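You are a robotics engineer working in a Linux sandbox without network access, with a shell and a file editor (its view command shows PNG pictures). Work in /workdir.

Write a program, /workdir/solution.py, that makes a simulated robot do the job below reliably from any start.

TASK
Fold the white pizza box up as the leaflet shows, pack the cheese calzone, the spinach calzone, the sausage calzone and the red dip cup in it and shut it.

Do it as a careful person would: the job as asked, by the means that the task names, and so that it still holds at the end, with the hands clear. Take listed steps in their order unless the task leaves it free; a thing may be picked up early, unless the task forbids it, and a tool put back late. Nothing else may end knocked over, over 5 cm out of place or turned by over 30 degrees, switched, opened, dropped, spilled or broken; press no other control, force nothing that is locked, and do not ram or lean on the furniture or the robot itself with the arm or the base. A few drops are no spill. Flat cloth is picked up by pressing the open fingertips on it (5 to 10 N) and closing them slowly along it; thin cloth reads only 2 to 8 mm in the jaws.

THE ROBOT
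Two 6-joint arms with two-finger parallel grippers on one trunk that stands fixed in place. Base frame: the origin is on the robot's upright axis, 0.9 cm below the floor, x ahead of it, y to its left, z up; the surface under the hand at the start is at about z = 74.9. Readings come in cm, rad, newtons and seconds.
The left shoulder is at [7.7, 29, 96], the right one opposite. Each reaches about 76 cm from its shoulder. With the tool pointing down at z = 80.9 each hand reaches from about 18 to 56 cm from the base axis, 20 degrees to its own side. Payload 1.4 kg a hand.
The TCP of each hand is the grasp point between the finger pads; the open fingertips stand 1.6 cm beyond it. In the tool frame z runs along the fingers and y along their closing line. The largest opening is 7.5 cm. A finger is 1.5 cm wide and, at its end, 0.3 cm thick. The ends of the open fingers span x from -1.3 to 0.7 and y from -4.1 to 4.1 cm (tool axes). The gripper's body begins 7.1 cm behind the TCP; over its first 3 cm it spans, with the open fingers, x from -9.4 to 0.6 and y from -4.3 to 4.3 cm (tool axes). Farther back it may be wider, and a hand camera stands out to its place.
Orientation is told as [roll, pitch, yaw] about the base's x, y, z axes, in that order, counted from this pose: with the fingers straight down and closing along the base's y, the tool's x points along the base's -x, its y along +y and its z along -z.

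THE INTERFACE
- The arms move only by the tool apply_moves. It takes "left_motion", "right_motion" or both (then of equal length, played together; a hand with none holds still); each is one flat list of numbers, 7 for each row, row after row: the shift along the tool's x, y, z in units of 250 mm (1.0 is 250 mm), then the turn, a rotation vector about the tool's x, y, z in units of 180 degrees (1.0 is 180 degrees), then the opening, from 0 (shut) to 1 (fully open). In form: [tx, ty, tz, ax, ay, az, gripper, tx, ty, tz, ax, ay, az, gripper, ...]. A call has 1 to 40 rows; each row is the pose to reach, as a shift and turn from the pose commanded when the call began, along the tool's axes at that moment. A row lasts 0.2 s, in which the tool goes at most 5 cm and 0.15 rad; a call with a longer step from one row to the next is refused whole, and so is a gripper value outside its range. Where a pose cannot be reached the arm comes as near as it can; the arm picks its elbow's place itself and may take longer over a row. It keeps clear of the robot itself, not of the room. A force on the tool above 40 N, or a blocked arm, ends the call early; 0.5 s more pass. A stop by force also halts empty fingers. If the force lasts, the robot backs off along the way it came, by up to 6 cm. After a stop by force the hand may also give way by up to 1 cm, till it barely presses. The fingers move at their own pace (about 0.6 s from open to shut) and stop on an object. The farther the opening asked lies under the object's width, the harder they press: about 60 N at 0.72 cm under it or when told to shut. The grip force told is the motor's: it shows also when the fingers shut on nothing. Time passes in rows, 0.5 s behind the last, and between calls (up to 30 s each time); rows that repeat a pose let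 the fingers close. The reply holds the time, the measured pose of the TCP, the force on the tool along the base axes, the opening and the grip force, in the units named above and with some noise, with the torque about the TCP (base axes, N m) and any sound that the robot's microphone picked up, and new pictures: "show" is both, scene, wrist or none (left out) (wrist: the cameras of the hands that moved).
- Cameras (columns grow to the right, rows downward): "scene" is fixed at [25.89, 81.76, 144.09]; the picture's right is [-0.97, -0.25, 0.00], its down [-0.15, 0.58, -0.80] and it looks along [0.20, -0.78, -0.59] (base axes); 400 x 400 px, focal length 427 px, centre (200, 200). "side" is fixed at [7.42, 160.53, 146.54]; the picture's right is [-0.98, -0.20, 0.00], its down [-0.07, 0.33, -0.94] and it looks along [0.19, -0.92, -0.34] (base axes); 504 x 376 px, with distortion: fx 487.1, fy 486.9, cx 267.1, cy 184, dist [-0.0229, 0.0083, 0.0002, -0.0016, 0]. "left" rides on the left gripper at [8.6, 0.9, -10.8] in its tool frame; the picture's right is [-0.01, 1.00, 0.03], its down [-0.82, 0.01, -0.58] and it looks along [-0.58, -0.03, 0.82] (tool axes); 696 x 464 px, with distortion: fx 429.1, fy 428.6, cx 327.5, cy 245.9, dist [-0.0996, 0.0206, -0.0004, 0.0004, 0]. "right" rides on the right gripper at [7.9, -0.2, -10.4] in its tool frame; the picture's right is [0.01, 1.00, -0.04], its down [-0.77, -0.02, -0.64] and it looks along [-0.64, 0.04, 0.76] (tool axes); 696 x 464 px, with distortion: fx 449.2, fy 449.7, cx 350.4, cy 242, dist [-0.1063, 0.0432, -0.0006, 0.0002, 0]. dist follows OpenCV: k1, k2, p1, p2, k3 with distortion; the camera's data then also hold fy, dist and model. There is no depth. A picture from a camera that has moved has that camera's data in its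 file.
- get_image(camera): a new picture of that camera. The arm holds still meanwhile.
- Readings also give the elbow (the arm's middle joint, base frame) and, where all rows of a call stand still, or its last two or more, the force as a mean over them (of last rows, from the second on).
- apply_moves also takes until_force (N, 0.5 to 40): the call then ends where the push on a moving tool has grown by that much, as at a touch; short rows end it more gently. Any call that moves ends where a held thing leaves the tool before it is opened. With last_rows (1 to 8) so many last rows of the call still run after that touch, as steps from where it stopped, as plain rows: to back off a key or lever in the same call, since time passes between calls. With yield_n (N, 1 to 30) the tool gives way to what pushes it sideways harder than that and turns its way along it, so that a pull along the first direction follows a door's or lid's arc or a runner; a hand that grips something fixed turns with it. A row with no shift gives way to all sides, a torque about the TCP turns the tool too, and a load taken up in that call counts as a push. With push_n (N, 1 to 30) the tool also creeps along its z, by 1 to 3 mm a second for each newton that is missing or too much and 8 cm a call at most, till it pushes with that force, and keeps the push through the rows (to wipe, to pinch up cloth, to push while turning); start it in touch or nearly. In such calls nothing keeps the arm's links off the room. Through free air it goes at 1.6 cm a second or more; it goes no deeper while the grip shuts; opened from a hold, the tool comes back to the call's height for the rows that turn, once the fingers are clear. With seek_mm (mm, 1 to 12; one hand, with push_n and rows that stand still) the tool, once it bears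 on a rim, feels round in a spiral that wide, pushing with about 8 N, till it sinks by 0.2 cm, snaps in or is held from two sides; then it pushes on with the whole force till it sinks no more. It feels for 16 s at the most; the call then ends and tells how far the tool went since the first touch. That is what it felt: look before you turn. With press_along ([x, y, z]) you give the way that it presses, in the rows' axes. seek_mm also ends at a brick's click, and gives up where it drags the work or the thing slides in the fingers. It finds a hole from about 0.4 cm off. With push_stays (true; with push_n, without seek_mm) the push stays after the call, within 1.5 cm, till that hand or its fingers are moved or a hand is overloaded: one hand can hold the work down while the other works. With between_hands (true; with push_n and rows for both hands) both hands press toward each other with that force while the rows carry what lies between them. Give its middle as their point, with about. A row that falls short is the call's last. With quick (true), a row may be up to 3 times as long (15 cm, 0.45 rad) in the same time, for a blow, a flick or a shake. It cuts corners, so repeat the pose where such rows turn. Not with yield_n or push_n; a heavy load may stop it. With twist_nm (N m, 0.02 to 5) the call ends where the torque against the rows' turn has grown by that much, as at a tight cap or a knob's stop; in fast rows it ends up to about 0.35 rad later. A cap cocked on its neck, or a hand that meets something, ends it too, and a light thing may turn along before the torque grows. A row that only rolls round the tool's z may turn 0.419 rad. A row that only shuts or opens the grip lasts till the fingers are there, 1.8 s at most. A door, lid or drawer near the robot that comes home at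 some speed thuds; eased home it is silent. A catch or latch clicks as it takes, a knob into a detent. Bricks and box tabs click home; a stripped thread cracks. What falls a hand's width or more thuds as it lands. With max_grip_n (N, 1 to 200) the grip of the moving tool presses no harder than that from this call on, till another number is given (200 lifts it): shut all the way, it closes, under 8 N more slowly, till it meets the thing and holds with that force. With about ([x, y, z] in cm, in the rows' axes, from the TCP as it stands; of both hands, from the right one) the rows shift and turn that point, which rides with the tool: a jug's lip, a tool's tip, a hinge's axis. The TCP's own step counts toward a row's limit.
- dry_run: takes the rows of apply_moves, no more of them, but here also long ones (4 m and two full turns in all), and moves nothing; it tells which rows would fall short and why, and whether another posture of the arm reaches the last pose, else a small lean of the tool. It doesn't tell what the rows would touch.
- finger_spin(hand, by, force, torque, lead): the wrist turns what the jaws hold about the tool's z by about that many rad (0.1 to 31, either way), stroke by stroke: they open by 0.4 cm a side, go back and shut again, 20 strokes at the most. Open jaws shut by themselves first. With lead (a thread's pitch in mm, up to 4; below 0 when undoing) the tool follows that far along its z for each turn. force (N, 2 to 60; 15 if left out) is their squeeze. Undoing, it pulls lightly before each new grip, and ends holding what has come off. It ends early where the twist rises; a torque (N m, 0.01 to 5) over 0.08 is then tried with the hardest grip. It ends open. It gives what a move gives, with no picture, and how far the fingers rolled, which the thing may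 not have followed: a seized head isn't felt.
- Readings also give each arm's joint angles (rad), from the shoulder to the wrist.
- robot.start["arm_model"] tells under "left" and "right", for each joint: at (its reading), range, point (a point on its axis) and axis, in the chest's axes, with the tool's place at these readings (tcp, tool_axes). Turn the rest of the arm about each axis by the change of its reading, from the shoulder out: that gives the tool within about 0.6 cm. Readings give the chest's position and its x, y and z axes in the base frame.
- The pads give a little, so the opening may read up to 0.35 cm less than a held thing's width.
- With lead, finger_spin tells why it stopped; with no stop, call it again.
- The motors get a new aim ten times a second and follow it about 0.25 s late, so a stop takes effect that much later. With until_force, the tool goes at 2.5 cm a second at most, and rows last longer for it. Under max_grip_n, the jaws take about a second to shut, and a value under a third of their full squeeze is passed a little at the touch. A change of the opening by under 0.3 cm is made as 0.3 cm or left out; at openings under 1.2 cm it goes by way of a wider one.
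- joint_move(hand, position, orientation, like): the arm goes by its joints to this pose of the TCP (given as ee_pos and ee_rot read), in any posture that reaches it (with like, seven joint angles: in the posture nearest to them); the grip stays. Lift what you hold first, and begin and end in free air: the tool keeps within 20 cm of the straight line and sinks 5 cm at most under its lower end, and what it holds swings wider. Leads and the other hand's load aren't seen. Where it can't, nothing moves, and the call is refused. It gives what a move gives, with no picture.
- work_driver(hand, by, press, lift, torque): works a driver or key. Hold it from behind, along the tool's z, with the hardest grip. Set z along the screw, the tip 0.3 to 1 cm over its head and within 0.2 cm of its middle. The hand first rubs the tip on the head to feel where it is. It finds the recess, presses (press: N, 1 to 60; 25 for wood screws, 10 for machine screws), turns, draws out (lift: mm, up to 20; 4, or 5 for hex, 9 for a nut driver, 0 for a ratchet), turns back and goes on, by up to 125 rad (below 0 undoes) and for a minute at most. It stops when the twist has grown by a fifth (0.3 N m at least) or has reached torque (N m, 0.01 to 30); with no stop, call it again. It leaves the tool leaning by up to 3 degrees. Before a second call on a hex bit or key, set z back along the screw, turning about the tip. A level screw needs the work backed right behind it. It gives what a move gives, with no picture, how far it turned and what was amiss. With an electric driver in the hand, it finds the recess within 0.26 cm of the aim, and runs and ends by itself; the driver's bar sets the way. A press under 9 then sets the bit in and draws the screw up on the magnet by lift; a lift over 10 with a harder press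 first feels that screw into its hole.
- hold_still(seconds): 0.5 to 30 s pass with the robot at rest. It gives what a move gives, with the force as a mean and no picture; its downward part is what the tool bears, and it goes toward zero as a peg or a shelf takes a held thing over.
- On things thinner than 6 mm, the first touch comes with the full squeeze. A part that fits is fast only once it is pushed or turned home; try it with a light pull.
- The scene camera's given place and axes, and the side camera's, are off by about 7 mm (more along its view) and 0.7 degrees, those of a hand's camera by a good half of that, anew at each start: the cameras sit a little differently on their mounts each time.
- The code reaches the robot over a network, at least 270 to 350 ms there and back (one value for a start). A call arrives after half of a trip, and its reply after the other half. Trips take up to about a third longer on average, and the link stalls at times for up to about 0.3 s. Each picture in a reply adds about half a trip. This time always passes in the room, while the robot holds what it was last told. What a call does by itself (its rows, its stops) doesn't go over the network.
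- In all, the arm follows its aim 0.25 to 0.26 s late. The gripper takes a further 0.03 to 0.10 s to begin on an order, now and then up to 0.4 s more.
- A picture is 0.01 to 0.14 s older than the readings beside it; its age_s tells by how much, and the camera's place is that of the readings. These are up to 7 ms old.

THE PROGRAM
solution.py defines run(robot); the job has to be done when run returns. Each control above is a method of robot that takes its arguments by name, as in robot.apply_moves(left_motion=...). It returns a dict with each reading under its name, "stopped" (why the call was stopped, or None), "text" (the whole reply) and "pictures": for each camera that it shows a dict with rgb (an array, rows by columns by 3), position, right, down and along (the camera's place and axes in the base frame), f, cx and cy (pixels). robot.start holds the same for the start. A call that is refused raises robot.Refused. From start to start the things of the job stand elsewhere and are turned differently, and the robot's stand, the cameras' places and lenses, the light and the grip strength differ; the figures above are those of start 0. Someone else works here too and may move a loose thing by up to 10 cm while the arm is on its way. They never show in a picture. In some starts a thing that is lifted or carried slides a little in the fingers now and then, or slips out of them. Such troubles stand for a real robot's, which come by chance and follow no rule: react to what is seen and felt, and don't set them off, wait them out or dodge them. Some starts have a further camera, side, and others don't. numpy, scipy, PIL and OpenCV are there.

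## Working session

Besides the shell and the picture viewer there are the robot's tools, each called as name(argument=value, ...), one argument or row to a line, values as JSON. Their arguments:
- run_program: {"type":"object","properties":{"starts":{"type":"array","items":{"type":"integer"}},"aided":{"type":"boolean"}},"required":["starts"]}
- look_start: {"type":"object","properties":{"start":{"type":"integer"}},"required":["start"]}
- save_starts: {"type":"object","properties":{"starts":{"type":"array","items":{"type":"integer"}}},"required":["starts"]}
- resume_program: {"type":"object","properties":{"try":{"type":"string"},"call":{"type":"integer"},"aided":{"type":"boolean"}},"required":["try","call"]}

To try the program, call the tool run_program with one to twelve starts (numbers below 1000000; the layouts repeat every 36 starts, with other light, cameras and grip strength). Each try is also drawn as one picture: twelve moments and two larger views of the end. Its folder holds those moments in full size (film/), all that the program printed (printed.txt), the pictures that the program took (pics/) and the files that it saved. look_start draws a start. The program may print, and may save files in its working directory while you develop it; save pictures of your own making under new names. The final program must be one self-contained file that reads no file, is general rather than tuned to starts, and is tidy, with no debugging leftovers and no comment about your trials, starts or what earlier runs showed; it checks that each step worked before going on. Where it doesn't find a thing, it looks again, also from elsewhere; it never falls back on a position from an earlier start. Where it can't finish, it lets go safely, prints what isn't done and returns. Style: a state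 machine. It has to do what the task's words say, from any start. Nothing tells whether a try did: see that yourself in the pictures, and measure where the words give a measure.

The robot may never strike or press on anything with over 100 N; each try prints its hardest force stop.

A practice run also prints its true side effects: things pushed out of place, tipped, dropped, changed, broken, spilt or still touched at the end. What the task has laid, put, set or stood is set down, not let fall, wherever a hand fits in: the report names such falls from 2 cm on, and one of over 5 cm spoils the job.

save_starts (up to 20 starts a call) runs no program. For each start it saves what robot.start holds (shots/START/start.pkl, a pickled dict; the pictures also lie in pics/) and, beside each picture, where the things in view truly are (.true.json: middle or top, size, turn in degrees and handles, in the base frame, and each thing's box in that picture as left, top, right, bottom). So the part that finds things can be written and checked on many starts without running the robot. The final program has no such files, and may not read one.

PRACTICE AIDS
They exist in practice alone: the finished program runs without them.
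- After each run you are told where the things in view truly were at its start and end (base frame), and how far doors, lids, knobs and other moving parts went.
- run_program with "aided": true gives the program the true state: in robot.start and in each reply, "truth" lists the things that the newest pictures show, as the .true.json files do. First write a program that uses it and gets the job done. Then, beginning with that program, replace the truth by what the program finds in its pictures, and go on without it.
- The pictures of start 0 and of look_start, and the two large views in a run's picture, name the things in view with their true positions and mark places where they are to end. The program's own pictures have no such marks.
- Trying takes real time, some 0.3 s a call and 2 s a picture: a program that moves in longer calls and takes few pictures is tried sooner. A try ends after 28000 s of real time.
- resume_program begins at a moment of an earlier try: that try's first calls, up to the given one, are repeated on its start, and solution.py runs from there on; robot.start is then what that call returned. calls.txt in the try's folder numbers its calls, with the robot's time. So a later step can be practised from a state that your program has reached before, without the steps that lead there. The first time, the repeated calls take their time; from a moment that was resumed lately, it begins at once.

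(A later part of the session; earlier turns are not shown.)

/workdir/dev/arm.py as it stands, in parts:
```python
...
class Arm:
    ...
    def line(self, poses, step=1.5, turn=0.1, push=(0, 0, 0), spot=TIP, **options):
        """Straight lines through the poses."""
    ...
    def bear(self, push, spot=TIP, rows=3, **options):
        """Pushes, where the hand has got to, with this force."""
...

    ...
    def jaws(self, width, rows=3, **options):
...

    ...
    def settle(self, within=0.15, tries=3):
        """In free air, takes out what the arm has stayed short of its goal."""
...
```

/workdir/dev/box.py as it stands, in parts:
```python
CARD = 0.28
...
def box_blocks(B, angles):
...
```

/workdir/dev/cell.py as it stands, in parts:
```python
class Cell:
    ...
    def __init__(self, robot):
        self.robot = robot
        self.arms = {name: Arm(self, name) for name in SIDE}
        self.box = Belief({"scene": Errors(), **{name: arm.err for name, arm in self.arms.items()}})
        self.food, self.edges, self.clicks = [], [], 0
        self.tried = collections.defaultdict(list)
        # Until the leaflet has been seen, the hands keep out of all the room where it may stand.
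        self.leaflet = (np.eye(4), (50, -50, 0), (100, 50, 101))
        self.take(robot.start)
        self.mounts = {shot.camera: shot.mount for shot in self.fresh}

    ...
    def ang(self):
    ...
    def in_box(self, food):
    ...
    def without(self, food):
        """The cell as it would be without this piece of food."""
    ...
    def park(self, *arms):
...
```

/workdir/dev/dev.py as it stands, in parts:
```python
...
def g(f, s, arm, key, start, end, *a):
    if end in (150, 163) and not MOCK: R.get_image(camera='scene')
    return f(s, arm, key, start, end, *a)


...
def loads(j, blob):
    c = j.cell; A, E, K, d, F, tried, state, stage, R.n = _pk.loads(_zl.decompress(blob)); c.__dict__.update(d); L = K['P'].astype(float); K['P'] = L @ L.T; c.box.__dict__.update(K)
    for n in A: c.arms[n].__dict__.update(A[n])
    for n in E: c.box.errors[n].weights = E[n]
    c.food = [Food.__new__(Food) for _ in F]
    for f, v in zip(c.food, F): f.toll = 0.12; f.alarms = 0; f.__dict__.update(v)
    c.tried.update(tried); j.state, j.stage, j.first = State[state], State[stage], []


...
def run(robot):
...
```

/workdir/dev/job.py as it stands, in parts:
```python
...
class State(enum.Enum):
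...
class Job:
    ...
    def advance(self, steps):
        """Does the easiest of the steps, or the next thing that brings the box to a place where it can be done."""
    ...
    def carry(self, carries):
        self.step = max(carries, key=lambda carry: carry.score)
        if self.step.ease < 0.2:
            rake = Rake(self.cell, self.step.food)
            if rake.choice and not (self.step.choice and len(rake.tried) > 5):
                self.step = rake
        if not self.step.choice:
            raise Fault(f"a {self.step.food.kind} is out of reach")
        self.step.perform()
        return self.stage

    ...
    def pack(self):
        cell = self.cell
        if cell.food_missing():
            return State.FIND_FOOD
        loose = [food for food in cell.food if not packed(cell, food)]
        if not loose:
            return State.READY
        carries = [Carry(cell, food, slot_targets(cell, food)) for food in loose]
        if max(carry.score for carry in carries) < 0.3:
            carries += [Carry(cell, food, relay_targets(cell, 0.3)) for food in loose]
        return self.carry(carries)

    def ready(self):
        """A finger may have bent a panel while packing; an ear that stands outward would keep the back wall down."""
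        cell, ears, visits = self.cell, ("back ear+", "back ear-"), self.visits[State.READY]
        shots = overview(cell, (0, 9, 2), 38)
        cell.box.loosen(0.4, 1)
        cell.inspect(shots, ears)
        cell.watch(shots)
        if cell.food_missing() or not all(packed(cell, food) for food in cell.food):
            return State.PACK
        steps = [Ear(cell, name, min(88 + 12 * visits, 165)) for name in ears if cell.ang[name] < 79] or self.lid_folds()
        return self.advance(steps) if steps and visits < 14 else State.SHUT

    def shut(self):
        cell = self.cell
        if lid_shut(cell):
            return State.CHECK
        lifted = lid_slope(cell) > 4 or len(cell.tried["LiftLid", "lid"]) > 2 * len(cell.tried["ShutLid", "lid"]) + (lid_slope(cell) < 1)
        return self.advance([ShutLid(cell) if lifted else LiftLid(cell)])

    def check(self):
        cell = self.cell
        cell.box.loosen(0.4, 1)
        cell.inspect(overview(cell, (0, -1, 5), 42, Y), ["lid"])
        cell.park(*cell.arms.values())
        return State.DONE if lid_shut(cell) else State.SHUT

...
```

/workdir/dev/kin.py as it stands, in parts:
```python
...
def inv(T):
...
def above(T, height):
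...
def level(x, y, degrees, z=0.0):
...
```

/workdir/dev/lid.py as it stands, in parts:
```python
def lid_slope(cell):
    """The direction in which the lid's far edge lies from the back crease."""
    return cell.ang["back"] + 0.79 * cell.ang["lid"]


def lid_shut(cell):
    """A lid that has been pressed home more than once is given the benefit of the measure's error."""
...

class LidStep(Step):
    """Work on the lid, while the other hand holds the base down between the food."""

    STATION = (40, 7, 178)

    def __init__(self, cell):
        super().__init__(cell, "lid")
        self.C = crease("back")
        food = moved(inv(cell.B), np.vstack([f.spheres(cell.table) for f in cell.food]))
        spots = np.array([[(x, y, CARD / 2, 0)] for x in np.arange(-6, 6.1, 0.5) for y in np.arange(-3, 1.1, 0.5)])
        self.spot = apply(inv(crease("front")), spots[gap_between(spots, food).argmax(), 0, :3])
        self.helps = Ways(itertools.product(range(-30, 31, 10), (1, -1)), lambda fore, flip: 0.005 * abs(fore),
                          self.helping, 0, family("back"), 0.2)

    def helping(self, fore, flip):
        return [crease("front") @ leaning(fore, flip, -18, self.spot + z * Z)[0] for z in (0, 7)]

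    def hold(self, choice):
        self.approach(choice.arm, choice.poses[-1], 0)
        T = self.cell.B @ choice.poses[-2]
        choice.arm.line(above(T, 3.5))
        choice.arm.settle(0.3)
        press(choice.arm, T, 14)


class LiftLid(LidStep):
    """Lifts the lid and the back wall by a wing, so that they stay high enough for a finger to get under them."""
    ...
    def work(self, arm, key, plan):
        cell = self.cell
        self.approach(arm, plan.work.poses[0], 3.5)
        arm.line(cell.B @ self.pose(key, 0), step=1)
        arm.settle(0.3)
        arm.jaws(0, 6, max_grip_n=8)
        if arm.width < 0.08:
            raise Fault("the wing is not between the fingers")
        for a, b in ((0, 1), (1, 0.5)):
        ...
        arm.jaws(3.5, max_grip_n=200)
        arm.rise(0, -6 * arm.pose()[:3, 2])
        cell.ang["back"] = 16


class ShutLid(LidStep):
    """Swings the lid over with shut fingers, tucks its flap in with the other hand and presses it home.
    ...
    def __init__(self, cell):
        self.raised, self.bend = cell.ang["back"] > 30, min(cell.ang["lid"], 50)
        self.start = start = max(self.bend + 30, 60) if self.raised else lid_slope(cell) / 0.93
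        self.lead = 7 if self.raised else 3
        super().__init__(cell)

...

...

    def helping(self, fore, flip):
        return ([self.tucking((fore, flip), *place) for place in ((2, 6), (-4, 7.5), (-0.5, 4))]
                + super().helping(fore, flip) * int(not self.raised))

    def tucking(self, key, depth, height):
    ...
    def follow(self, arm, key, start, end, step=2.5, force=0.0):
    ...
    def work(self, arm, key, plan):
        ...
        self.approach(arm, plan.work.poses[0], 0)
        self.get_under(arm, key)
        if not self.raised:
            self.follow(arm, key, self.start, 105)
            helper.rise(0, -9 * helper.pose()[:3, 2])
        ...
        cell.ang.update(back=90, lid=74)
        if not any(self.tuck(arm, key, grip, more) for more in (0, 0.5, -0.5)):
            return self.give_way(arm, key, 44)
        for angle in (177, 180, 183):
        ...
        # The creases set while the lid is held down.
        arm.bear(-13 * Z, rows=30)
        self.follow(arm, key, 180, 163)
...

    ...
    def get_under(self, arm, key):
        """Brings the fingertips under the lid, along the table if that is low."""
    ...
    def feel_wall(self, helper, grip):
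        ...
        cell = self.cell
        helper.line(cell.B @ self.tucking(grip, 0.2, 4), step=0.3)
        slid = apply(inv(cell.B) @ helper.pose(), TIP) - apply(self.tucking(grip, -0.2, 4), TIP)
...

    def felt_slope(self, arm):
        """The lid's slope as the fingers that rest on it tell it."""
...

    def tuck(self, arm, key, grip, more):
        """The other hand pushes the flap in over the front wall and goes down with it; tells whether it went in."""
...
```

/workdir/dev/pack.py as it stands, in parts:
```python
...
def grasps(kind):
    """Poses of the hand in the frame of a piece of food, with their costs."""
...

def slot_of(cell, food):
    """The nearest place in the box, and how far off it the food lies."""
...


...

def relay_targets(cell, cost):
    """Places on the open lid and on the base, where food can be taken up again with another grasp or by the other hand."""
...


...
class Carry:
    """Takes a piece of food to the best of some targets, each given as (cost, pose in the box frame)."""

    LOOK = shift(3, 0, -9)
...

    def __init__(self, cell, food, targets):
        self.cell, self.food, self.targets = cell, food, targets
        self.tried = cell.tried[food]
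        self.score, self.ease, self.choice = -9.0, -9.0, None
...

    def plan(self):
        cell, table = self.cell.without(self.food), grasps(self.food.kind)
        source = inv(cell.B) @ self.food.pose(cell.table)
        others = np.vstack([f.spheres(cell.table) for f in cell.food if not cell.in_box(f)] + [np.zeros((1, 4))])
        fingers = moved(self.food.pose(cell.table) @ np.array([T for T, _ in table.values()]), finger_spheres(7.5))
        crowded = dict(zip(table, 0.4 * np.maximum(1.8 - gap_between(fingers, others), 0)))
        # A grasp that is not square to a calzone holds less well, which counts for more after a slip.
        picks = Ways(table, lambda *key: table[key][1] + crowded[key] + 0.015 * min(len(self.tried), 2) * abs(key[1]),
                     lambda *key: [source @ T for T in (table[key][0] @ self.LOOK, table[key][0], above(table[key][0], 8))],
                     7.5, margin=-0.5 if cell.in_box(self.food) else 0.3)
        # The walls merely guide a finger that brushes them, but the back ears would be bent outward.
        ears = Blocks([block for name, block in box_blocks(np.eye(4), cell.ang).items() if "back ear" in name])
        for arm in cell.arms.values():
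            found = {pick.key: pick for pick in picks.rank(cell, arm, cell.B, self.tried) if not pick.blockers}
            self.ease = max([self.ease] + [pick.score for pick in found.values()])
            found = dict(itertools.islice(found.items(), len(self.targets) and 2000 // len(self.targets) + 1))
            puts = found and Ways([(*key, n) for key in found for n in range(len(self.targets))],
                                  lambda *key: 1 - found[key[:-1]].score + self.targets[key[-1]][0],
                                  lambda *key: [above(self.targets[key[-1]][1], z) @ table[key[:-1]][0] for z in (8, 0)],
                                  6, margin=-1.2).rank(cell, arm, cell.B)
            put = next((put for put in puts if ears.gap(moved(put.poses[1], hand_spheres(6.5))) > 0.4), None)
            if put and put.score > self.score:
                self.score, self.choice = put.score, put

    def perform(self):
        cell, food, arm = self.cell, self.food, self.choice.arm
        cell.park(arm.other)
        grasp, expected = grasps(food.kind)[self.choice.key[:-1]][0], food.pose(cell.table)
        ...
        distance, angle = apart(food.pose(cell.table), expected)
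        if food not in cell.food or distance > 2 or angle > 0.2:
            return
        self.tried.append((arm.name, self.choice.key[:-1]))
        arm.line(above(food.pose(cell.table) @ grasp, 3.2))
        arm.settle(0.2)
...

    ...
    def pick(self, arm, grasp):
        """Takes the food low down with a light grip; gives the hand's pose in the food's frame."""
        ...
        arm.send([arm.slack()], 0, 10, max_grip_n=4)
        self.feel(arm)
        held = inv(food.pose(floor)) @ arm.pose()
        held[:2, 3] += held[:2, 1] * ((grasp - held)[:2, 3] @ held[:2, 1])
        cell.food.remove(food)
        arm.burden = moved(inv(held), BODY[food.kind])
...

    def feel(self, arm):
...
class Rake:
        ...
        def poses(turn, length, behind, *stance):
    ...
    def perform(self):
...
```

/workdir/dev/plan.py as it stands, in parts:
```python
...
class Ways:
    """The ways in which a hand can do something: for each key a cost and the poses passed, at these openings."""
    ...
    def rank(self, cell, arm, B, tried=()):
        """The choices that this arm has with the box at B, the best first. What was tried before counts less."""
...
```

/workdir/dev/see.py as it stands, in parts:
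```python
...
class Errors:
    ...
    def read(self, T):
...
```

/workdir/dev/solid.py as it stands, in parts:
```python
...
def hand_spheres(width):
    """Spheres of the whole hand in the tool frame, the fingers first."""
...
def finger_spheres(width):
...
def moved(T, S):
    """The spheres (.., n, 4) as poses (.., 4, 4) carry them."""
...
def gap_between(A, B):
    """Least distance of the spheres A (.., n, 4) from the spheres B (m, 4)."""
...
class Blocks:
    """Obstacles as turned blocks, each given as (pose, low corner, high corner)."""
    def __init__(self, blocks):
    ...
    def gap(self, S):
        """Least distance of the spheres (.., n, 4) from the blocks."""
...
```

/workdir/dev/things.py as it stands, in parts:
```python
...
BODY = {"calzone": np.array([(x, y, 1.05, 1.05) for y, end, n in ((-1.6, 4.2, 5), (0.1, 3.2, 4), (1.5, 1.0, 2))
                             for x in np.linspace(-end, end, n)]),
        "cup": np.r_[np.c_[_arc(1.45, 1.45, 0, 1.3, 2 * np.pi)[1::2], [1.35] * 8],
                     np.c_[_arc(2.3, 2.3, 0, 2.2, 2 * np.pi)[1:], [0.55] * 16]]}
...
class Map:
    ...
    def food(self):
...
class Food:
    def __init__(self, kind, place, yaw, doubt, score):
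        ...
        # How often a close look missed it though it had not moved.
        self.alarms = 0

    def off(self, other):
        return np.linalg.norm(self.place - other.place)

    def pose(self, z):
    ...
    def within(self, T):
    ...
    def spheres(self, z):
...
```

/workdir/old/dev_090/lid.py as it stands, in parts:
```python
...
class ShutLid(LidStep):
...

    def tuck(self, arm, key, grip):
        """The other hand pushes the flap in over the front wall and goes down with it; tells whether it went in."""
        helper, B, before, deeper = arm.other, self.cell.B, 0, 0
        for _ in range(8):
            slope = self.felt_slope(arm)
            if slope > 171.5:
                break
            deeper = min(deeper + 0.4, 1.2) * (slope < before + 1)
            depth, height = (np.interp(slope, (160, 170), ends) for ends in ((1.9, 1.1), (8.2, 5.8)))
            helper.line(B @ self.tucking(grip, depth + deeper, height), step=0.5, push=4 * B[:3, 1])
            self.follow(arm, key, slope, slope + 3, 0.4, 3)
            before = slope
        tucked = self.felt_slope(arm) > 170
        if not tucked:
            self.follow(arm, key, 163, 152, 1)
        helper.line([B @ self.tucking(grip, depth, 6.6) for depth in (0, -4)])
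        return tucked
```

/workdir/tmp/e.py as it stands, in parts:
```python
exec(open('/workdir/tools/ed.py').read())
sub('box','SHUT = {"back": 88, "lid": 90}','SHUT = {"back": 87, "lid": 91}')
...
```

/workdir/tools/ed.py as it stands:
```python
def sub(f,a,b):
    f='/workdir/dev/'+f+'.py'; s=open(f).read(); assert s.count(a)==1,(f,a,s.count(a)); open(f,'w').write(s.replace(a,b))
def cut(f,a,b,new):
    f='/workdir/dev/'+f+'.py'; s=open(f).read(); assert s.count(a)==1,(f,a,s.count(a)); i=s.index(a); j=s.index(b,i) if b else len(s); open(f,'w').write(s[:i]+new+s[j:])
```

```bash
cd /workdir && python3 - <<'E'
exec(open('/workdir/tools/ed.py').read())
cut('lid','def lid_slope(cell):','class LidStep(Step):','''def lid_shut(cell, error=0.0):
    """A lid that has been pressed home more than once is given the benefit of the measure's error."""
    return cell.ang["back"] + cell.ang["lid"] + error > 179 - 2 * np.clip(len(cell.tried["ShutLid", "lid"]), 1, 3)


''')
sub('lid','''        cell.ang["back"] = 16
''','''        cell.ang["back"], cell.lid_lifted = 6, True
''')
sub('lid','''        self.start = start = max(self.bend + 30, 60) if self.raised else lid_slope(cell) / 0.93
        self.lead = 7 if self.raised else 3
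''','''        self.start = start = max(self.bend + 30, 60) if self.raised else 3
        self.lead = 7 if self.raised else 5
''')
sub('lid','((2, 6), (-4, 7.5), (-0.5, 4))]','((3, 5.5), (-4, 9.5), (-0.5, 4))]')
sub('lid','''        if not any(self.tuck(arm, key, grip, more) for more in (0, 0.5, -0.5)):
''','''        if not self.tuck(arm, key, grip):
''')
sub('lid','arm.bear(-13 * Z, rows=30)','arm.bear(-11 * Z, rows=30)')
sub('lid','self.tucking(grip, 0.2, 4), step=0.3)','self.tucking(grip, 0.8, 4), step=0.3)')
cut('lid','    def tuck(self, arm, key, grip, more):',None,'''    def tuck(self, arm, key, grip):
        """The other hand pushes the flap in over the front wall and goes down with it; tells whether it went in."""
        helper, B, before, stalls = arm.other, self.cell.B, 0, 0
        higher = (0.6, 0, -0.6)[len(self.tried) % 3]
        helper.line([B @ self.tucking(grip, *place) for place in ((-3, 4.5), (-4, 9.4 + higher))])
        helper.settle(0.3)
        self.follow(arm, key, 150, 161.5, 1.2)
        arm.settle(0.3, 2)
        for _ in range(12):
            slope = self.felt_slope(arm)
            if slope > 171.5:
                break
            # If the flap's edge rests on the wall or on the fingertips, these go lower and farther in, and at last back.
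            stalls += slope < before + 1
            depth = np.interp(stalls, (0, 3, 6), (2.1, 3.2, 1.4))
            height = max(np.interp(slope, (161.5, 170), (7.1, 5.2)) + higher - 0.5 * stalls, 4.8)
            helper.line(B @ self.tucking(grip, depth, height), step=0.5, push=4 * B[:3, 1])
            self.follow(arm, key, slope, slope + 3, 0.4, min(4 + 0.5 * stalls, 6.5))
            before = slope
        tucked = self.felt_slope(arm) > 170
        if not tucked:
            self.follow(arm, key, 163, 152, 1)
        helper.line([B @ self.tucking(grip, depth, 6.6) for depth in (0, -4)])
        return tucked
''')
cut('job','        lifted = lid_slope(cell) > 4','    def check(self):','''        return self.advance([ShutLid(cell) if cell.lid_lifted or cell.ang["back"] > 14 else LiftLid(cell)])

''')
sub('lid','''        self.get_under(arm, key)
        if not self.raised:''','''        self.get_under(arm, key)
        cell.lid_lifted = False
        if not self.raised:''')
sub('cell','''        self.food, self.edges, self.clicks = [], [], 0
''','''        self.food, self.edges, self.clicks, self.lid_lifted = [], [], 0, False
''')
E
grep -n "lid_slope\|SLOTS" dev/*.py tools/mock.py | grep -v blob; cat tools/mock.py | head -120
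```

```text
dev/box.py:34:SLOTS = [np.array([(3.8, -10.25), (7.4, -10.25), (7.4, -9.8), (3.8, -9.8)]) - (dx, 0) for dx in (0, 11.2)]
dev/pack.py:2:SLOTS = [(-3.0, -5.0, 0), (5.35, -2.6, 90), (2.7, 5.7, 180), (-5.35, 3.8, 270)]
dev/pack.py:24:    off = np.linalg.norm(np.array(SLOTS)[:, :2] - food.within(cell.B), axis=1)
dev/pack.py:39:                for k, (x, y, _) in enumerate(SLOTS) if k not in taken for turn in range(0, 360, 30)]
dev/pack.py:41:            for k, slot in enumerate(SLOTS) if k not in taken for flipped in (0, 1)]
dev/see.py:7:    for k, outline in [(k, PANELS[n][3]) for k, n in enumerate(NAMES)] + [(0, slot[::-1]) for slot in SLOTS]:
"""Kinematic stand-in for smoke tests: python3 tools/mock.py START"""
import sys; sys.path.insert(0,'/workdir/tools')
from util import *
import os
os.chdir('/workdir/tmp')
G={}; exec(compile(open('/workdir/solution.py').read(),'solution.py','exec'),G)
frame,rot,inv,pose_of,rpy_of=[G[k] for k in 'frame rot inv pose_of rpy_of'.split()]
G['MOCK']=True; G['ECHO']=len(sys.argv)==2
import pickle,copy
TAB=pickle.load(open('/workdir/tools/tables.pkl','rb')) if os.path.exists('/workdir/tools/tables.pkl') else {}
def _find(W,*a,**k):
    b=W.robot.b
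    if not W.edges: W.box.B=frame(G['rz'](np.radians(b['yaw'])),b['centre'])
def _watch(W,shots=None):
    if not W.food and not any(len(a.burden) for a in W.arms.values()): W.food=[G['Food']('cup' if 'cup' in n else 'calzone',np.array(t['centre'][:2]),np.radians(t['yaw']),.3,1) for n,t in W.robot.food.items()]
def _inspect(W,shots,names):
    s=G['J'].step; n=type(s).__name__
    if len(shots)<2: G['R'].say('FAULT few views',len(shots),n,names)
    if names and G['J'].stage.name!='READY': W.ang.update(G['LATCHED'] if n in('Roll','Latch') else {'back':6} if n=='LiftLid' else {'back':88,'lid':93} if names[0]=='lid' else {names[0]:19 if n=='Pinch' else s.ANGLES[names[0].rstrip('+-')][0] if n=='Move' else .6*s.top+(6 if LAY%3==0 else 0) if n=='Sweep' else .5*s.top+4})
    W.clicks+=n in('Roll','Latch')
C=G['Cell']; C.find_box=_find; C.study=lambda *a:True; C.inspect=_inspect; C.watch=_watch; C.food_missing=lambda W:False; G['tool_offset']=lambda s:np.eye(4); G['Map']=lambda *a:None
G['still_there']=lambda *a:True; G['find_edges']=lambda m,p:TAB[LAY]
_s=G['Shot']; _s.hide=_s.hide_block=lambda *a:None
_a=G['Arm'].aims; G['Arm'].aims=lambda s,Q,push=(0,0,0),spot=None:_a(s,Q)
class Mock:
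    class Refused(Exception): pass
    def __init__(s,i):
        if ':' in i:
            import glob; r,n=i.split(':'); s.start=dict([e for e in loadlog(glob.glob(f'/workdir/runs/{r}*')[0]) if e['n']==int(n)][-1]['out']); o=start(18); s.start['pictures']=o['pictures']; s.start['arm_model']=o['arm_model']
        else: o=s.start=start(int(i)); s.start['truth']=list(truth(int(i)).values())
        s.T={h:pose_of(s.start[h+'_ee_pos'],s.start[h+'_ee_rot']) for h in('left','right')}; s.w={h:7.5 for h in s.T}
        s.M={}; s.held={h:0 for h in s.T}
        for h in s.T:
            p=s.start['pictures'][h]; s.M[h]=inv(pose_of(o[h+'_ee_pos'],o[h+'_ee_rot']))@frame(np.array([p['right'],p['down'],p['along']]).T,p['position'])
        s.ch={h:G['Chain'](h,s.start['arm_model'][h]) for h in s.T}; s.q={h:s.ch[h].ik(s.T[h])[0] for h in s.T}; s.cmd=dict(s.T); s.t=0
    def reply(s,cams=()):
        o=dict(stopped=None,text='',truth=s.start['truth'],pictures={},clock=s.t)
        for h,T in s.T.items():
            o.update({h+'_ee_pos':T[:3,3].tolist(),h+'_ee_rot':rpy_of(T).tolist(),h+'_grip_width':s.w[h],h+'_gripper_force':10.,h+'_contact_force':[0,0,0]})
        for c in cams:
            p=dict(s.start['pictures'][c])
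            if c in s.T: C=s.T[c]@s.M[c]; p.update(position=C[:3,3],right=C[:3,0],down=C[:3,1],along=C[:3,2])
            o['pictures'][c]=p
        return o
    def apply_moves(s,show='none',**kw):
        hs=[h for h in s.T if h+'_motion' in kw]
        for h in hs:
            R=np.array(kw[h+'_motion']).reshape(-1,7); assert len(R)<=40 and 0<=R[:,6].min() and R[:,6].max()<=1, R[:,6]; last=np.eye(4)
            for r in R:
                D=frame(rot(r[3:6]*np.pi),r[:3]*25); d,a=G['apart'](D,last); last=D
                if d>5.001 or a>.1501: raise s.Refused('step')
                q=s.ch[h].ik(s.cmd[h]@D)[0]; dead=G['Arm'].DEAD+.00055*np.abs(s.ch[h].jacobian(q)[2]); q=q+G['Arm'].SAG; s.q[h]=np.clip(s.q[h],q-dead,q+dead)
            s.cmd[h]=s.cmd[h]@D; s.T[h]=s.ch[h].fk(s.q[h]); s.w[h]=R[-1,6]*7.5
            if 'max_grip_n' in kw: s.held[h]={4:4.7,12:5.8,18:5.8,20:.9,6:1.0,200:0}.get(kw['max_grip_n'],.28)
            s.w[h]=max(s.w[h],s.held[h])
        s.t+=len(R)*.2+.9
        return s.reply(hs*(show in('wrist','both'))+['scene']*(show in('scene','both')))
    def joint_move(s,hand,position,orientation,like): s.cmd[hand]=pose_of(position,orientation); return s.reply()
    def get_image(s,camera): return s.reply([camera])
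    def hold_still(s,seconds): return s.reply()
if __name__=='__main__':
    for i in sys.argv[1:]:
        LAY=int(i)%36; G['run'](Mock(i)); open(f'/workdir/tmp/mock{i}.txt','w').write('\n'.join(G['R'].lines)+'\n')
        if not G['ECHO']:
            L=G['R'].lines; print(i,L[-1],'moves',sum(' Move ' in l or ' Drag ' in l for l in L),'carries',sum(' Carry ' in l for l in L),*dict.fromkeys(l.split('] ',1)[1][:400] for l in L if 'FAULT' in l or 'ERROR' in l),flush=True)
```

```bash
cd /workdir && python3 - <<'E'
exec(open('/workdir/tools/ed.py').read())
sub('box','SLOTS = [np.array','TAB_SLOTS = [np.array')
sub('see','for slot in SLOTS]','for slot in TAB_SLOTS]')
sub('job','return State.DONE if lid_shut(cell) else State.SHUT','return State.DONE if lid_shut(cell, 3) else State.SHUT')
sub('pack','(2.7, 5.7, 180)','(3.0, 5.7, 180)')
cut('pack','def slot_of(cell, food):','def relay_targets','''def food_spheres(cell, pieces):
    """Spheres of these pieces of food, in the box frame; a far one keeps the list from being empty."""
    return np.vstack([moved(inv(cell.B), f.spheres(cell.table)) for f in pieces] + [(0, 0, -99, 0)])


def packed(cell, food):
    """Whether a piece of food lies where one was set down in the box, clear of where the lid's wings and flap come down."""
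    S = food_spheres(cell, [food])[:-1]
    inside = (np.abs(S[:, :2] - (0, 0.75)) + (0, 0.1)).max(1) + S[:, 3] < (9.3 if food.kind == "cup" else 10)
    return inside.all() and any(np.linalg.norm(place - food.within(cell.B)) < 2.5 for place in cell.laid)


def slot_targets(cell, food):
    """The free places in the box, as (cost, pose in the box frame)."""
    others = list(filter(cell.in_box, cell.without(food).food))
    taken = {np.linalg.norm(np.array(SLOTS)[:, :2] - f.within(cell.B), axis=1).argmin() for f in others}
    if food.kind == "cup":
        targets = [(0, level(5.4 * np.sign(x), 0.7 + 5.8 * np.sign(y), turn, CARD / 2))
                   for k, (x, y, _) in enumerate(SLOTS) if k not in taken for turn in range(0, 360, 30)]
    else:
        targets = [((0.1 + 0.15 * flipped) * ((k + 1) % 4 not in taken), level(*slot, CARD / 2) @ level(0, 0, 180 * flipped))
                   for k, slot in enumerate(SLOTS) if k not in taken for flipped in (0, 1)]
    return [(cost + 0.25 * max(1.2 - gap_between(moved(T, BODY[food.kind]), food_spheres(cell, others)), 0), T)
            for cost, T in targets]


''')
sub('pack','''    """Takes a piece of food to the best of some targets, each given as (cost, pose in the box frame)."""
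''','''    """Takes a piece of food to the best of some targets, each given as (cost, pose in the box frame); if final, to stay."""
''')
sub('pack','''    def __init__(self, cell, food, targets):
        self.cell, self.food, self.targets = cell, food, targets
''','''    def __init__(self, cell, food, targets, final=False):
        self.cell, self.food, self.targets, self.final = cell, food, targets, final
''')
cut('pack','    def plan(self):','    def perform(self):\n        cell, food, arm = self.cell, self.food, self.choice.arm\n        cell.park(arm.other)','''    def plan(self):
        cell, table = self.cell.without(self.food), grasps(self.food.kind)
        source, others, boxed = inv(cell.B) @ self.food.pose(cell.table), food_spheres(cell, cell.food), cell.in_box(self.food)
        # A grasp that is not square to a calzone holds less well, which counts for more after a slip.
        picks = Ways(table, lambda *key: table[key][1] + 0.015 * min(len(self.tried), 2) * abs(key[1]),
                     lambda *key: [source @ T for T in (table[key][0] @ self.LOOK, table[key][0], above(table[key][0], 8))],
                     7.5, margin=-0.5 if boxed else 0.3)
        fingers = moved(picks.poses[:, 1], finger_spheres(7.5))
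        picks.cost += 0.4 * np.maximum((0.6 if boxed else 1.8) - gap_between(fingers, others), 0)
        picks.cost += 0.5 * boxed * np.maximum(np.abs(fingers[..., :2] * (fingers[..., 2:3] < 2)).max((1, 2)) - 8.8, 0)
        # The walls merely guide a finger that brushes them, but the back ears would be bent outward.
        ears = Blocks([block for name, block in box_blocks(np.eye(4), cell.ang).items() if "back ear" in name])
        for arm in cell.arms.values():
            found = {pick.key: pick for pick in picks.rank(cell, arm, cell.B, self.tried) if not pick.blockers}
            self.ease = max([self.ease] + [pick.score for pick in found.values()])
            found = dict(itertools.islice(found.items(), len(self.targets) and 2000 // len(self.targets) + 1))
            if not found:
                continue
            puts = Ways([(*key, n) for key in found for n in range(len(self.targets))],
                        lambda *key: 1 - found[key[:-1]].score + self.targets[key[-1]][0],
                        lambda *key: [above(self.targets[key[-1]][1], z) @ table[key[:-1]][0] for z in (8, 0)], 6, margin=-1.2)
            puts.cost += 0.4 * np.maximum(0.6 - gap_between(moved(puts.poses[:, 1], finger_spheres(6.5)[::2]), others), 0)
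            put = next((put for put in puts.rank(cell, arm, cell.B) if ears.gap(moved(put.poses[1], hand_spheres(6.5))) > 0.4), None)
            if put and put.score > self.score:
                self.score, self.choice = put.score, put

''')
sub('pack','''        if food not in cell.food or distance > 2 or angle > 0.2:
            return''','''        if food not in cell.food or distance > 2 or angle > 0.2 or self.final and packed(cell, food):
            return''')
sub('pack','''        arm.line(above(food.pose(cell.table) @ grasp, 3.2))''','''        arm.line(above(food.pose(cell.table) @ grasp, 6.5 if cell.in_box(food) else 3.2))''')
sub('pack','''        self.feel(arm)
        arm.jaws(min(7.5''','''        self.feel(arm)
        if self.final:
            cell.laid.append((inv(cell.B) @ target)[:2, 3])
        arm.jaws(min(7.5''')
sub('cell','''        self.tried = collections.defaultdict(list)
''','''        self.tried = collections.defaultdict(list)
        # The places in the box frame at which food has been packed.
        self.laid = []
''')
sub('lid','''        food = moved(inv(cell.B), np.vstack([f.spheres(cell.table) for f in cell.food]))
''','')
sub('lid','gap_between(spots, food).argmax()','gap_between(spots, food_spheres(cell, cell.food)).argmax()')
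cut('job','        carries = [Carry(cell, food, slot_targets(cell, food)) for food in loose]','    def ready(self):','''        carries = [Carry(cell, food, slot_targets(cell, food), True) for food in loose]
        # What lies astray in the box is laid right first; it stays as it is if the fingers do not fit in beside it.
        stray = next((carry for carry in carries if cell.in_box(carry.food)), None)
        if stray and not stray.choice:
            stray.food.stuck = True
            return State.PACK
        if not stray and max(carry.score for carry in carries) < 0.3:
            carries += [Carry(cell, food, relay_targets(cell, 0.3)) for food in loose]
        return self.carry([stray] if stray else carries)

''')
sub('pack','''    return inside.all() and any(''','''    if food.stuck:
        return cell.in_box(food)
    return inside.all() and any(''')
sub('things','''        self.alarms = 0
''','''        self.alarms = 0
        # Whether it lies in the box where the fingers cannot take it.
        self.stuck = False
''')
sub('dev','f.alarms = 0;','f.alarms = 0; f.stuck = False;')
sub('dev','if end in (150, 163) and','if end in (150, 161.5) and')
E
sed -n 45,89p dev/solid.py; grep -n "def touch_down" -A22 dev/*.py | cut -d- -f3-
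```

```text
    centres = np.concatenate([shoulder + t[1:] * (elbow - shoulder), knee + t * (pitch - knee),
                              wrist + 6.5 * up, pitch + 3.0 * up + 0.3 * (wrist - pitch)], -2)
    radii = np.r_[[4.5] * 5, 7.0, 5.5, [3.6] * 5, 4.0, 4.0, 3.3][:, None] + 0 * centres[..., :1]
    return np.concatenate([moved(T, hand_spheres(width)), np.concatenate([centres, radii], -1)], -2)


def own_gap(chain, S):
    """How far the hand, among an arm's spheres, stays from the shoulder, and its camera from the arm."""
    shoulder = np.linalg.norm(S[..., :-15, :3] - chain.base, axis=-1) - S[..., :-15, 3] - 8.3
    camera = np.linalg.norm(S[..., -17:-16, :3] - S[..., -15:-3, :3], axis=-1) - S[..., -15:-3, 3] - 2
    return np.minimum(shoulder.min(-1), camera.min(-1))


# Among an arm's spheres: all but the fingertips, and a thinned set that still marks its whole outline.
BULK = np.r_[HAND[:, 2] < -2.5, np.ones(15, bool)]
SPARSE = np.r_[0:2 * len(FINGER):13, 2 * len(FINGER):len(BULK)]


def gap_between(A, B):
    """Least distance of the spheres A (.., n, 4) from the spheres B (m, 4)."""
    d = (cdist(A[..., :3].reshape(-1, 3), B[:, :3]) - B[:, 3]).min(1)
    return (d.reshape(A.shape[:-1]) - A[..., 3]).min(-1)


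class Blocks:
    """Obstacles as turned blocks, each given as (pose, low corner, high corner)."""

    def __init__(self, blocks):
        self.R = np.array([T[:3, :3] for T, _, _ in blocks])
        self.middle = np.array([apply(T, np.add(a, b) / 2) for T, a, b in blocks])
        self.half = np.array([np.subtract(b, a) / 2 for _, a, b in blocks])

    def gap(self, S):
        """Least distance of the spheres (.., n, 4) from the blocks."""
        P, least = S[..., :3].reshape(-1, 3), np.inf
        for R, middle, half in zip(self.R, self.middle, self.half):
            d = np.abs((P - middle) @ R) - half
            out = np.maximum(d, 0)
            deep = np.minimum(np.maximum(np.maximum(d[:, 0], d[:, 1]), d[:, 2]), 0)
            least = np.minimum(least, np.sqrt(np.einsum("ij,ij->i", out, out)) + deep)
        return (least.reshape(S.shape[:-1]) - S[..., 3]).min(-1)


TRUNK = [(np.eye(4), (-8, -45, 79), (19.5, 45, 88.3)), (np.eye(4), (-8, -7, 0), (8, 7, 81)),
         (np.eye(4), (-3, -3, 80), (3, 3, 200))]
dev/folds.py:1:def touch_down(arm, T, spot):
    """Lowers a fingertip until it rests lightly on what lies under it at the pose T."""
    arm.line(above(T, -0.6), step=0.8)
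    arm.bear(-4 * Z, spot, 2)
    arm.accept()


class Pinch(Step):
    """Lifts a flat panel: one finger holds its parent down by the crease, the other takes the edge, the hand rolls."""

    LEAN, PRESS, DRAW, SQUEEZE = 3.3, 24, 6.5, 18

    def __init__(self, cell, name):
        super().__init__(cell, name)
        self.depth, self.middle = depth_of(name) - CARD * (name == "inner"), middle(name)
        self.inside = 6.95 - self.depth
        places = (0, -2.5, 2.5) if name == "inner" else (0, -3, 3, -6, 6) if "side" in name else (0, -4, 4)

        def poses(*key):
            return ([self.pose(key, 7.5, -self.inside, -self.LEAN, z)[0] for z in (7, CARD / 2)]
                    + [self.pose(key, self.depth, 0, roll)[0] for roll in (key[3] / 2, key[3])])

        def mark(x):
```

```bash
cd /workdir && python3 - <<'E'
exec(open('/workdir/tools/ed.py').read())
cut('pack','    S = food_spheres(cell, [food])[:-1]','def slot_targets','''    if food.stuck:
        return cell.in_box(food)
    S = moved(inv(cell.B), food.spheres(0))
    inside = (np.abs(S[:, :2] - (0, 0.7)) - (0, 0.4)).max(1) + S[:, 3] < (9.3 if food.kind == "cup" else 9.9)
    return inside.all() and any(np.linalg.norm(place - food.within(cell.B)) < 2.5 for place in cell.laid)


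''')
sub('job','        if self.step.ease < 0.2:\n','        if self.step.ease < 0.2 and not self.cell.in_box(self.step.food):\n')
E
./mk x8 && export OMP_NUM_THREADS=1 && (timeout 500 python3 tools/mock.py 0 3 & timeout 500 python3 tools/mock.py 6 27; wait); cat mockall; grep -h "Carry\|Lid" tmp/mock6.txt | cut -c1-150
```

```text
0 [639] END CHECK faults 0 cpu 34 moves 7 carries 7
6 [622] END CHECK faults 0 cpu 39 moves 6 carries 7
27 [626] END CHECK faults 0 cpu 26 moves 7 carries 6
3 [648] END CHECK faults 0 cpu 41 moves 9 carries 6
#!/bin/bash
export OMP_NUM_THREADS=1 OPENBLAS_NUM_THREADS=1
cd /workdir; python3 tools/mock.py $(seq 0 2 35) > tmp/m0.txt 2>&1 & python3 tools/mock.py $(seq 1 2 35) > tmp/m1.txt 2>&1; wait
[106] 91 Carry calzone [40. 22.] l(0,0,0,0,0,0) v0.73 to [ 20.7 -48.5]-155 w4.7 d[-0.  0. -0.] seen [ 20.7 -48.5] 1.0
[120] 106 Carry calzone [55. 16.] l(0,0,-25,0,0,1) v0.39 to [  4.6 -49.4]175 w4.7 d[-0. -0. -0.] seen [  4.6 -49.4] 1.0
[498] 483 Carry calzone [45. 42.] l(0,0,0,0,0,4) v0.90 to [3.  5.7]180 w4.7 d[-0.  0. -0.] seen [3.  5.7] 1.0
[512] 498 Carry calzone [60. 36.] l(0,0,-25,0,0,2) v0.79 to [ 5.4 -2.6]90 w4.7 d[-0. -0. -0.] seen [ 5.4 -2.5] 1.0
[527] 512 Carry cup [ 26. -58.] r(300,0,0,0,0,9) v0.70 to [ 0. 21.]-90 w4.7 d[-0.  0. -0.] seen [ 0. 21.] 1.0
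[542] 527 Carry cup [42. -6.] l(180,0,-30,0,0,1) v0.88 to [-5.4 -5.1]30 w4.7 d[ 0.  0. -0.] seen [-5.4 -5.1] 1.0
[558] 542 Carry calzone [ 45. -64.] r(180,-7,-40,0,0,1) v0.44 to [-5.4  3.8]90 w4.7 d[ 0. -0. -0.] seen [-5.3  3.8] 1.0
[578] 562 LiftLid lid r(1,29,1,-20,0) l(-20,1) v0.65 ^0 back=-0(6) lid=0(0) flap=0(73) w+=0(93) w-=0(93) be+=0(86) be-=0(86) | 43.0 15.0 177
[617] 578 ShutLid lid r(20,-1,0,10) l(-10,1) v0.83 ^0 back=-0(88) lid=0(93) flap=0(73) w+=0(93) w-=0(93) be+=0(86) be-=0(86) | 42.9 14.0 177
```

```bash
cd /workdir && grep -h "ShutLid" runs/093_start406/notes.txt | cut -c1-40; cat > dev/x10.py <<'E'
def main(J):
    J.cell.lid_lifted = True
    J.run()
E
N406=$(grep -h ShutLid runs/093_start406/notes.txt | head -1 | cut -d' ' -f2); ./blob 093_start405 557 093_start408 635 093_start424 604 093_start429 612 093_start415 726 093_start406 $N406 && ./mk blob x8 x10
```

```text
[643] 596 ShutLid lid r(30,-1,0,11.5) l(
/workdir/runs/093_start405 557 1794.3
/workdir/runs/093_start408 635 2065.7
/workdir/runs/093_start424 604 1954.3
/workdir/runs/093_start429 612 2012.2
/workdir/runs/093_start415 726 2195.8
/workdir/runs/093_start406 596 1895.8
```

resume_program(
  try="093_start405",
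  call=557,
  aided=true,
)

```text
start 405: the program ran to its end; ended at 1978 s after 56 calls; force stops 0; side effects: none; picture: runs/094_start405/film.png
truly, at the start (base frame, cm): white pizza box middle [47.8, 8.9, 75.0], turned 175.0 degrees; cheese calzone middle [28.6, 37.3, 75.9], turned 103.0 degrees; white pizza box inside top [47.8, 8.7, 75.2], turned 175.0 degrees; spinach calzone middle [31.0, 51.6, 75.9], turned -177.0 degrees; sausage calzone middle [48.8, -47.2, 75.9], turned -160.0 degrees; red dip cup middle [33.2, -33.5, 76.2], turned 53.0 degrees; white pizza box right side middle [35.0, 10.1, 75.0], turned to 0.0 degrees (shut 90.0, open 0.0); white pizza box right front ear middle [36.3, 23.3, 75.0], turned to -0.0 degrees (shut 90.0, open 0.0); white pizza box right back ear middle [33.8, -3.1, 75.0], turned to 0.0 degrees (shut 90.0, open 0.0); white pizza box front wall middle [49.1, 22.1, 75.0], turned to -0.0 degrees (shut 90.0, open 0.0); white pizza box lid flap middle [44.1, -29.4, 75.0], turned to 0.0 degrees (shut 90.0, open 0.0); white pizza box wall top middle [49.3, 25.1, 75.0], turned to -0.0 degrees (shut 90.0, open 0.0); white pizza box inner wall middle [49.6, 28.0, 75.0], turned to 0.0 degrees (shut 90.0, open 0.0); white pizza box back wall middle [46.5, -4.4, 75.0], turned to -0.0 degrees (shut 90.0, open 0.0); filling hopper middle [51.4, -59.3, 78.1], turned 64.0 degrees; white pizza box right lid wing middle [33.5, -16.4, 75.0], turned to 0.0 degrees (shut 90.0, open 0.0)
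truly, at the end (base frame, cm): white pizza box middle [45.8, 15.0, 75.0], turned 178.0 degrees; cheese calzone middle [40.6, 18.2, 76.2], turned 87.0 degrees; spinach calzone middle [48.7, 19.9, 76.2], turned 174.0 degrees; sausage calzone middle [51.1, 11.0, 76.2], turned -95.0 degrees; red dip cup middle [40.2, 9.6, 76.5], turned 171.0 degrees; white pizza box right front ear middle [39.0, 25.6, 77.7], turned to 89.6 degrees (shut 90.0, open 0.0); white pizza box wall top middle [46.2, 25.3, 80.4], turned to 81.3 degrees (shut 90.0, open 0.0); white pizza box front wall middle [46.3, 25.7, 77.7], turned to 89.5 degrees (shut 90.0, open 0.0); white pizza box inner wall middle [46.2, 24.9, 77.8], turned to 97.8 degrees (shut 90.0, open 0.0); white pizza box lid flap middle [46.2, 24.6, 77.5], turned to 88.3 degrees (shut 90.0, open 0.0); filling hopper middle [51.4, -59.3, 78.1], turned 64.0 degrees; white pizza box right side middle [35.6, 15.4, 77.7], turned to 89.4 degrees (shut 90.0, open 0.0); white pizza box right lid wing middle [36.1, 15.2, 77.9], turned to 89.7 degrees (shut 90.0, open 0.0); white pizza box left front ear middle [53.5, 25.0, 77.7], turned to 89.6 degrees (shut 90.0, open 0.0); white pizza box lid middle [45.8, 14.5, 80.0], turned to 91.9 degrees (shut 90.0, open 0.0); yellow finger guard middle [61.6, -60.1, 78.0], turned 65.0 degrees
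truly, parts that move: white pizza box right side turns from 90 (shut) to 0 (open) degrees: 0 at the start, 0 to 141.7 on the way, 89.4 at the end; white pizza box right front ear turns from 90 (shut) to 0 (open) degrees: -0 at the start, -14.8 to 152.7 on the way, 89.6 at the end; white pizza box right back ear turns from 90 (shut) to 0 (open) degrees: 0 at the start, -14.7 to 167.8 on the way, 89.6 at the end; white pizza box front wall turns from 90 (shut) to 0 (open) degrees: -0 at the start, -2.4 to 91.2 on the way, 89.5 at the end; white pizza box lid flap turns from 90 (shut) to 0 (open) degrees: 0 at the start, 0 to 124.8 on the way, 88.3 at the end; white pizza box wall top turns from 90 (shut) to 0 (open) degrees: -0 at the start, -0.4 to 81.6 on the way, 81.3 at the end; white pizza box inner wall turns from 90 (shut) to 0 (open) degrees: 0 at the start, 0 to 124.4 on the way, 97.8 at the end; white pizza box back wall turns from 90 (shut) to 0 (open) degrees: -0 at the start, -0.5 to 90.5 on the way, 90 at the end
[613] END CHECK faults 0 cpu 32
```

resume_program(
  try="093_start408",
  call=635,
  aided=true,
)

```text
start 408: the program ran to its end; ended at 2236 s after 53 calls; force stops 0; side effects: none; picture: runs/095_start408/film.png
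truly, at the start (base frame, cm): white pizza box middle [38.2, 0.2, 74.5], turned 161.0 degrees; cheese calzone middle [32.9, -48.0, 75.4], turned 39.0 degrees; white pizza box inside top [38.2, 0.1, 74.7], turned 161.0 degrees; spinach calzone middle [47.1, 36.2, 75.4], turned -89.0 degrees; sausage calzone middle [70.1, 27.4, 75.4], turned -158.0 degrees; red dip cup middle [45.0, -43.1, 75.7], turned -61.0 degrees; white pizza box back wall middle [33.8, -12.3, 74.5], turned to -0.0 degrees (shut 90.0, open 0.0); white pizza box lid middle [29.5, -24.4, 74.5], turned to 0.0 degrees (shut 90.0, open 0.0); white pizza box right lid wing middle [18.3, -20.8, 74.5], turned to 0.0 degrees (shut 90.0, open 0.0); white pizza box right back ear middle [21.7, -8.0, 74.5], turned to 0.0 degrees (shut 90.0, open 0.0); white pizza box left lid wing middle [40.5, -28.7, 74.5], turned to 0.0 degrees (shut 90.0, open 0.0); white pizza box left back ear middle [45.9, -16.5, 74.5], turned to 0.0 degrees (shut 90.0, open 0.0); white pizza box lid flap middle [25.4, -36.0, 74.5], turned to 0.0 degrees (shut 90.0, open 0.0); white pizza box right side middle [26.1, 4.5, 74.5], turned to 0.0 degrees (shut 90.0, open 0.0); white pizza box right front ear middle [30.6, 17.0, 74.5], turned to -0.0 degrees (shut 90.0, open 0.0); white pizza box left side middle [50.3, -4.0, 74.5], turned to 0.0 degrees (shut 90.0, open 0.0)
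truly, at the end (base frame, cm): white pizza box middle [38.9, 5.3, 74.5], turned 177.0 degrees; cheese calzone middle [43.9, 1.1, 75.7], turned 88.0 degrees; white pizza box inside top [38.9, 5.2, 74.7], turned 177.0 degrees; spinach calzone middle [41.5, 10.4, 75.7], turned 177.0 degrees; sausage calzone middle [33.6, 8.5, 75.7], turned 90.0 degrees; red dip cup middle [33.5, -0.1, 76.0], turned -64.0 degrees; white pizza box right front ear middle [32.3, 16.1, 77.2], turned to 89.6 degrees (shut 90.0, open 0.0); white pizza box wall top middle [39.5, 15.7, 79.9], turned to 81.1 degrees (shut 90.0, open 0.0); filling hopper middle [40.9, -70.9, 77.6], turned 83.0 degrees; white pizza box front wall middle [39.5, 16.0, 77.2], turned to 89.5 degrees (shut 90.0, open 0.0); white pizza box inner wall middle [39.5, 15.3, 77.3], turned to 98.0 degrees (shut 90.0, open 0.0); white pizza box lid flap middle [39.4, 14.9, 77.0], turned to 86.4 degrees (shut 90.0, open 0.0); white pizza box left front ear middle [46.7, 15.3, 77.2], turned to 89.6 degrees (shut 90.0, open 0.0); white pizza box right side middle [28.8, 5.9, 77.2], turned to 89.6 degrees (shut 90.0, open 0.0); white pizza box right lid wing middle [29.2, 5.5, 77.4], turned to 89.4 degrees (shut 90.0, open 0.0); white pizza box right back ear middle [31.1, -4.5, 77.2], turned to 90.5 degrees (shut 90.0, open 0.0)
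truly, parts that move: white pizza box back wall turns from 90 (shut) to 0 (open) degrees: -0 at the start, -0.4 to 90.5 on the way, 88.4 at the end; white pizza box lid turns from 90 (shut) to 0 (open) degrees: 0 at the start, -3.5 to 93.9 on the way, 93.5 at the end; white pizza box right lid wing turns from 90 (shut) to 0 (open) degrees: 0 at the start, 0 to 172 on the way, 89.4 at the end; white pizza box right back ear turns from 90 (shut) to 0 (open) degrees: 0 at the start, -33.2 to 172 on the way, 90.5 at the end; white pizza box left lid wing turns from 90 (shut) to 0 (open) degrees: 0 at the start, 0 to 156.7 on the way, 89 at the end; white pizza box left back ear turns from 90 (shut) to 0 (open) degrees: 0 at the start, -8.4 to 162.7 on the way, 89.5 at the end; white pizza box lid flap turns from 90 (shut) to 0 (open) degrees: 0 at the start, 0 to 122.6 on the way, 86.4 at the end; white pizza box right side turns from 90 (shut) to 0 (open) degrees: 0 at the start, 0 to 148.3 on the way, 89.6 at the end
[688] END CHECK faults 0 cpu 29
```

resume_program(
  try="093_start424",
  call=604,
  aided=true,
)

```text
start 424: the program ran to its end; ended at 2242 s after 94 calls; force stops 0; side effects: none; picture: runs/096_start424/film.png
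truly, at the start (base frame, cm): white pizza box middle [38.6, 10.2, 74.8], turned -160.0 degrees; cheese calzone middle [65.9, -23.8, 75.7], turned 93.0 degrees; white pizza box inside top [38.7, 10.0, 75.0], turned -160.0 degrees; spinach calzone middle [35.0, 40.5, 75.7], turned 86.0 degrees; sausage calzone middle [21.6, 43.5, 75.7], turned 126.0 degrees; red dip cup middle [39.1, -40.0, 76.0], turned 82.0 degrees; white pizza box right front ear middle [22.1, 18.3, 74.8], turned to -0.0 degrees (shut 90.0, open 0.0); white pizza box front wall middle [34.2, 22.7, 74.8], turned to -0.0 degrees (shut 90.0, open 0.0); white pizza box wall top middle [33.1, 25.5, 74.8], turned to -0.0 degrees (shut 90.0, open 0.0); white pizza box inner wall middle [32.2, 28.3, 74.8], turned to 0.0 degrees (shut 90.0, open 0.0); white pizza box right side middle [26.6, 5.9, 74.8], turned to 0.0 degrees (shut 90.0, open 0.0); white pizza box left front ear middle [46.2, 27.0, 74.8], turned to -0.0 degrees (shut 90.0, open 0.0); white pizza box right lid wing middle [36.5, -18.7, 74.8], turned to 0.0 degrees (shut 90.0, open 0.0); white pizza box left side middle [50.7, 14.5, 74.8], turned to 0.0 degrees (shut 90.0, open 0.0); white pizza box right back ear middle [31.1, -6.6, 74.8], turned to 0.0 degrees (shut 90.0, open 0.0); white pizza box back wall middle [43.1, -2.4, 74.8], turned to -0.0 degrees (shut 90.0, open 0.0)
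truly, at the end (base frame, cm): white pizza box middle [40.1, 0.0, 74.8], turned -178.0 degrees; cheese calzone middle [42.8, 5.9, 76.0], turned 4.0 degrees; white pizza box inside top [40.1, -0.2, 75.0], turned -178.0 degrees; spinach calzone middle [34.9, 3.4, 76.0], turned -87.0 degrees; sausage calzone middle [45.7, -2.9, 76.0], turned -88.0 degrees; red dip cup middle [34.7, -6.0, 76.3], turned 115.0 degrees; white pizza box right front ear middle [32.6, 10.1, 77.5], turned to 89.6 degrees (shut 90.0, open 0.0); white pizza box right back ear middle [33.3, -10.5, 77.5], turned to 90.8 degrees (shut 90.0, open 0.0); white pizza box wall top middle [39.8, 10.3, 80.2], turned to 80.6 degrees (shut 90.0, open 0.0); white pizza box front wall middle [39.8, 10.7, 77.5], turned to 89.5 degrees (shut 90.0, open 0.0); white pizza box inner wall middle [39.8, 10.0, 77.7], turned to 98.5 degrees (shut 90.0, open 0.0); white pizza box back wall middle [40.5, -10.7, 77.5], turned to 88.5 degrees (shut 90.0, open 0.0); white pizza box lid flap middle [39.8, 9.5, 77.3], turned to 86.6 degrees (shut 90.0, open 0.0); white pizza box left front ear middle [47.0, 10.6, 77.5], turned to 89.6 degrees (shut 90.0, open 0.0); white pizza box left back ear middle [47.7, -10.0, 77.5], turned to 90.8 degrees (shut 90.0, open 0.0)
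truly, parts that move: white pizza box right front ear turns from 90 (shut) to 0 (open) degrees: -0 at the start, -16.6 to 155.2 on the way, 89.6 at the end; white pizza box front wall turns from 90 (shut) to 0 (open) degrees: -0 at the start, -5.5 to 91 on the way, 89.5 at the end; white pizza box wall top turns from 90 (shut) to 0 (open) degrees: -0 at the start, -0.4 to 81 on the way, 80.6 at the end; white pizza box inner wall turns from 90 (shut) to 0 (open) degrees: 0 at the start, 0 to 123.7 on the way, 98.5 at the end; white pizza box right side turns from 90 (shut) to 0 (open) degrees: 0 at the start, 0 to 142.3 on the way, 89.6 at the end; white pizza box left front ear turns from 90 (shut) to 0 (open) degrees: -0 at the start, -9.2 to 159 on the way, 89.6 at the end; white pizza box right lid wing turns from 90 (shut) to 0 (open) degrees: 0 at the start, 0 to 158.7 on the way, 88.6 at the end; white pizza box left side turns from 90 (shut) to 0 (open) degrees: 0 at the start, 0 to 139.1 on the way, 89.5 at the end
[698] END CHECK faults 0 cpu 50
```

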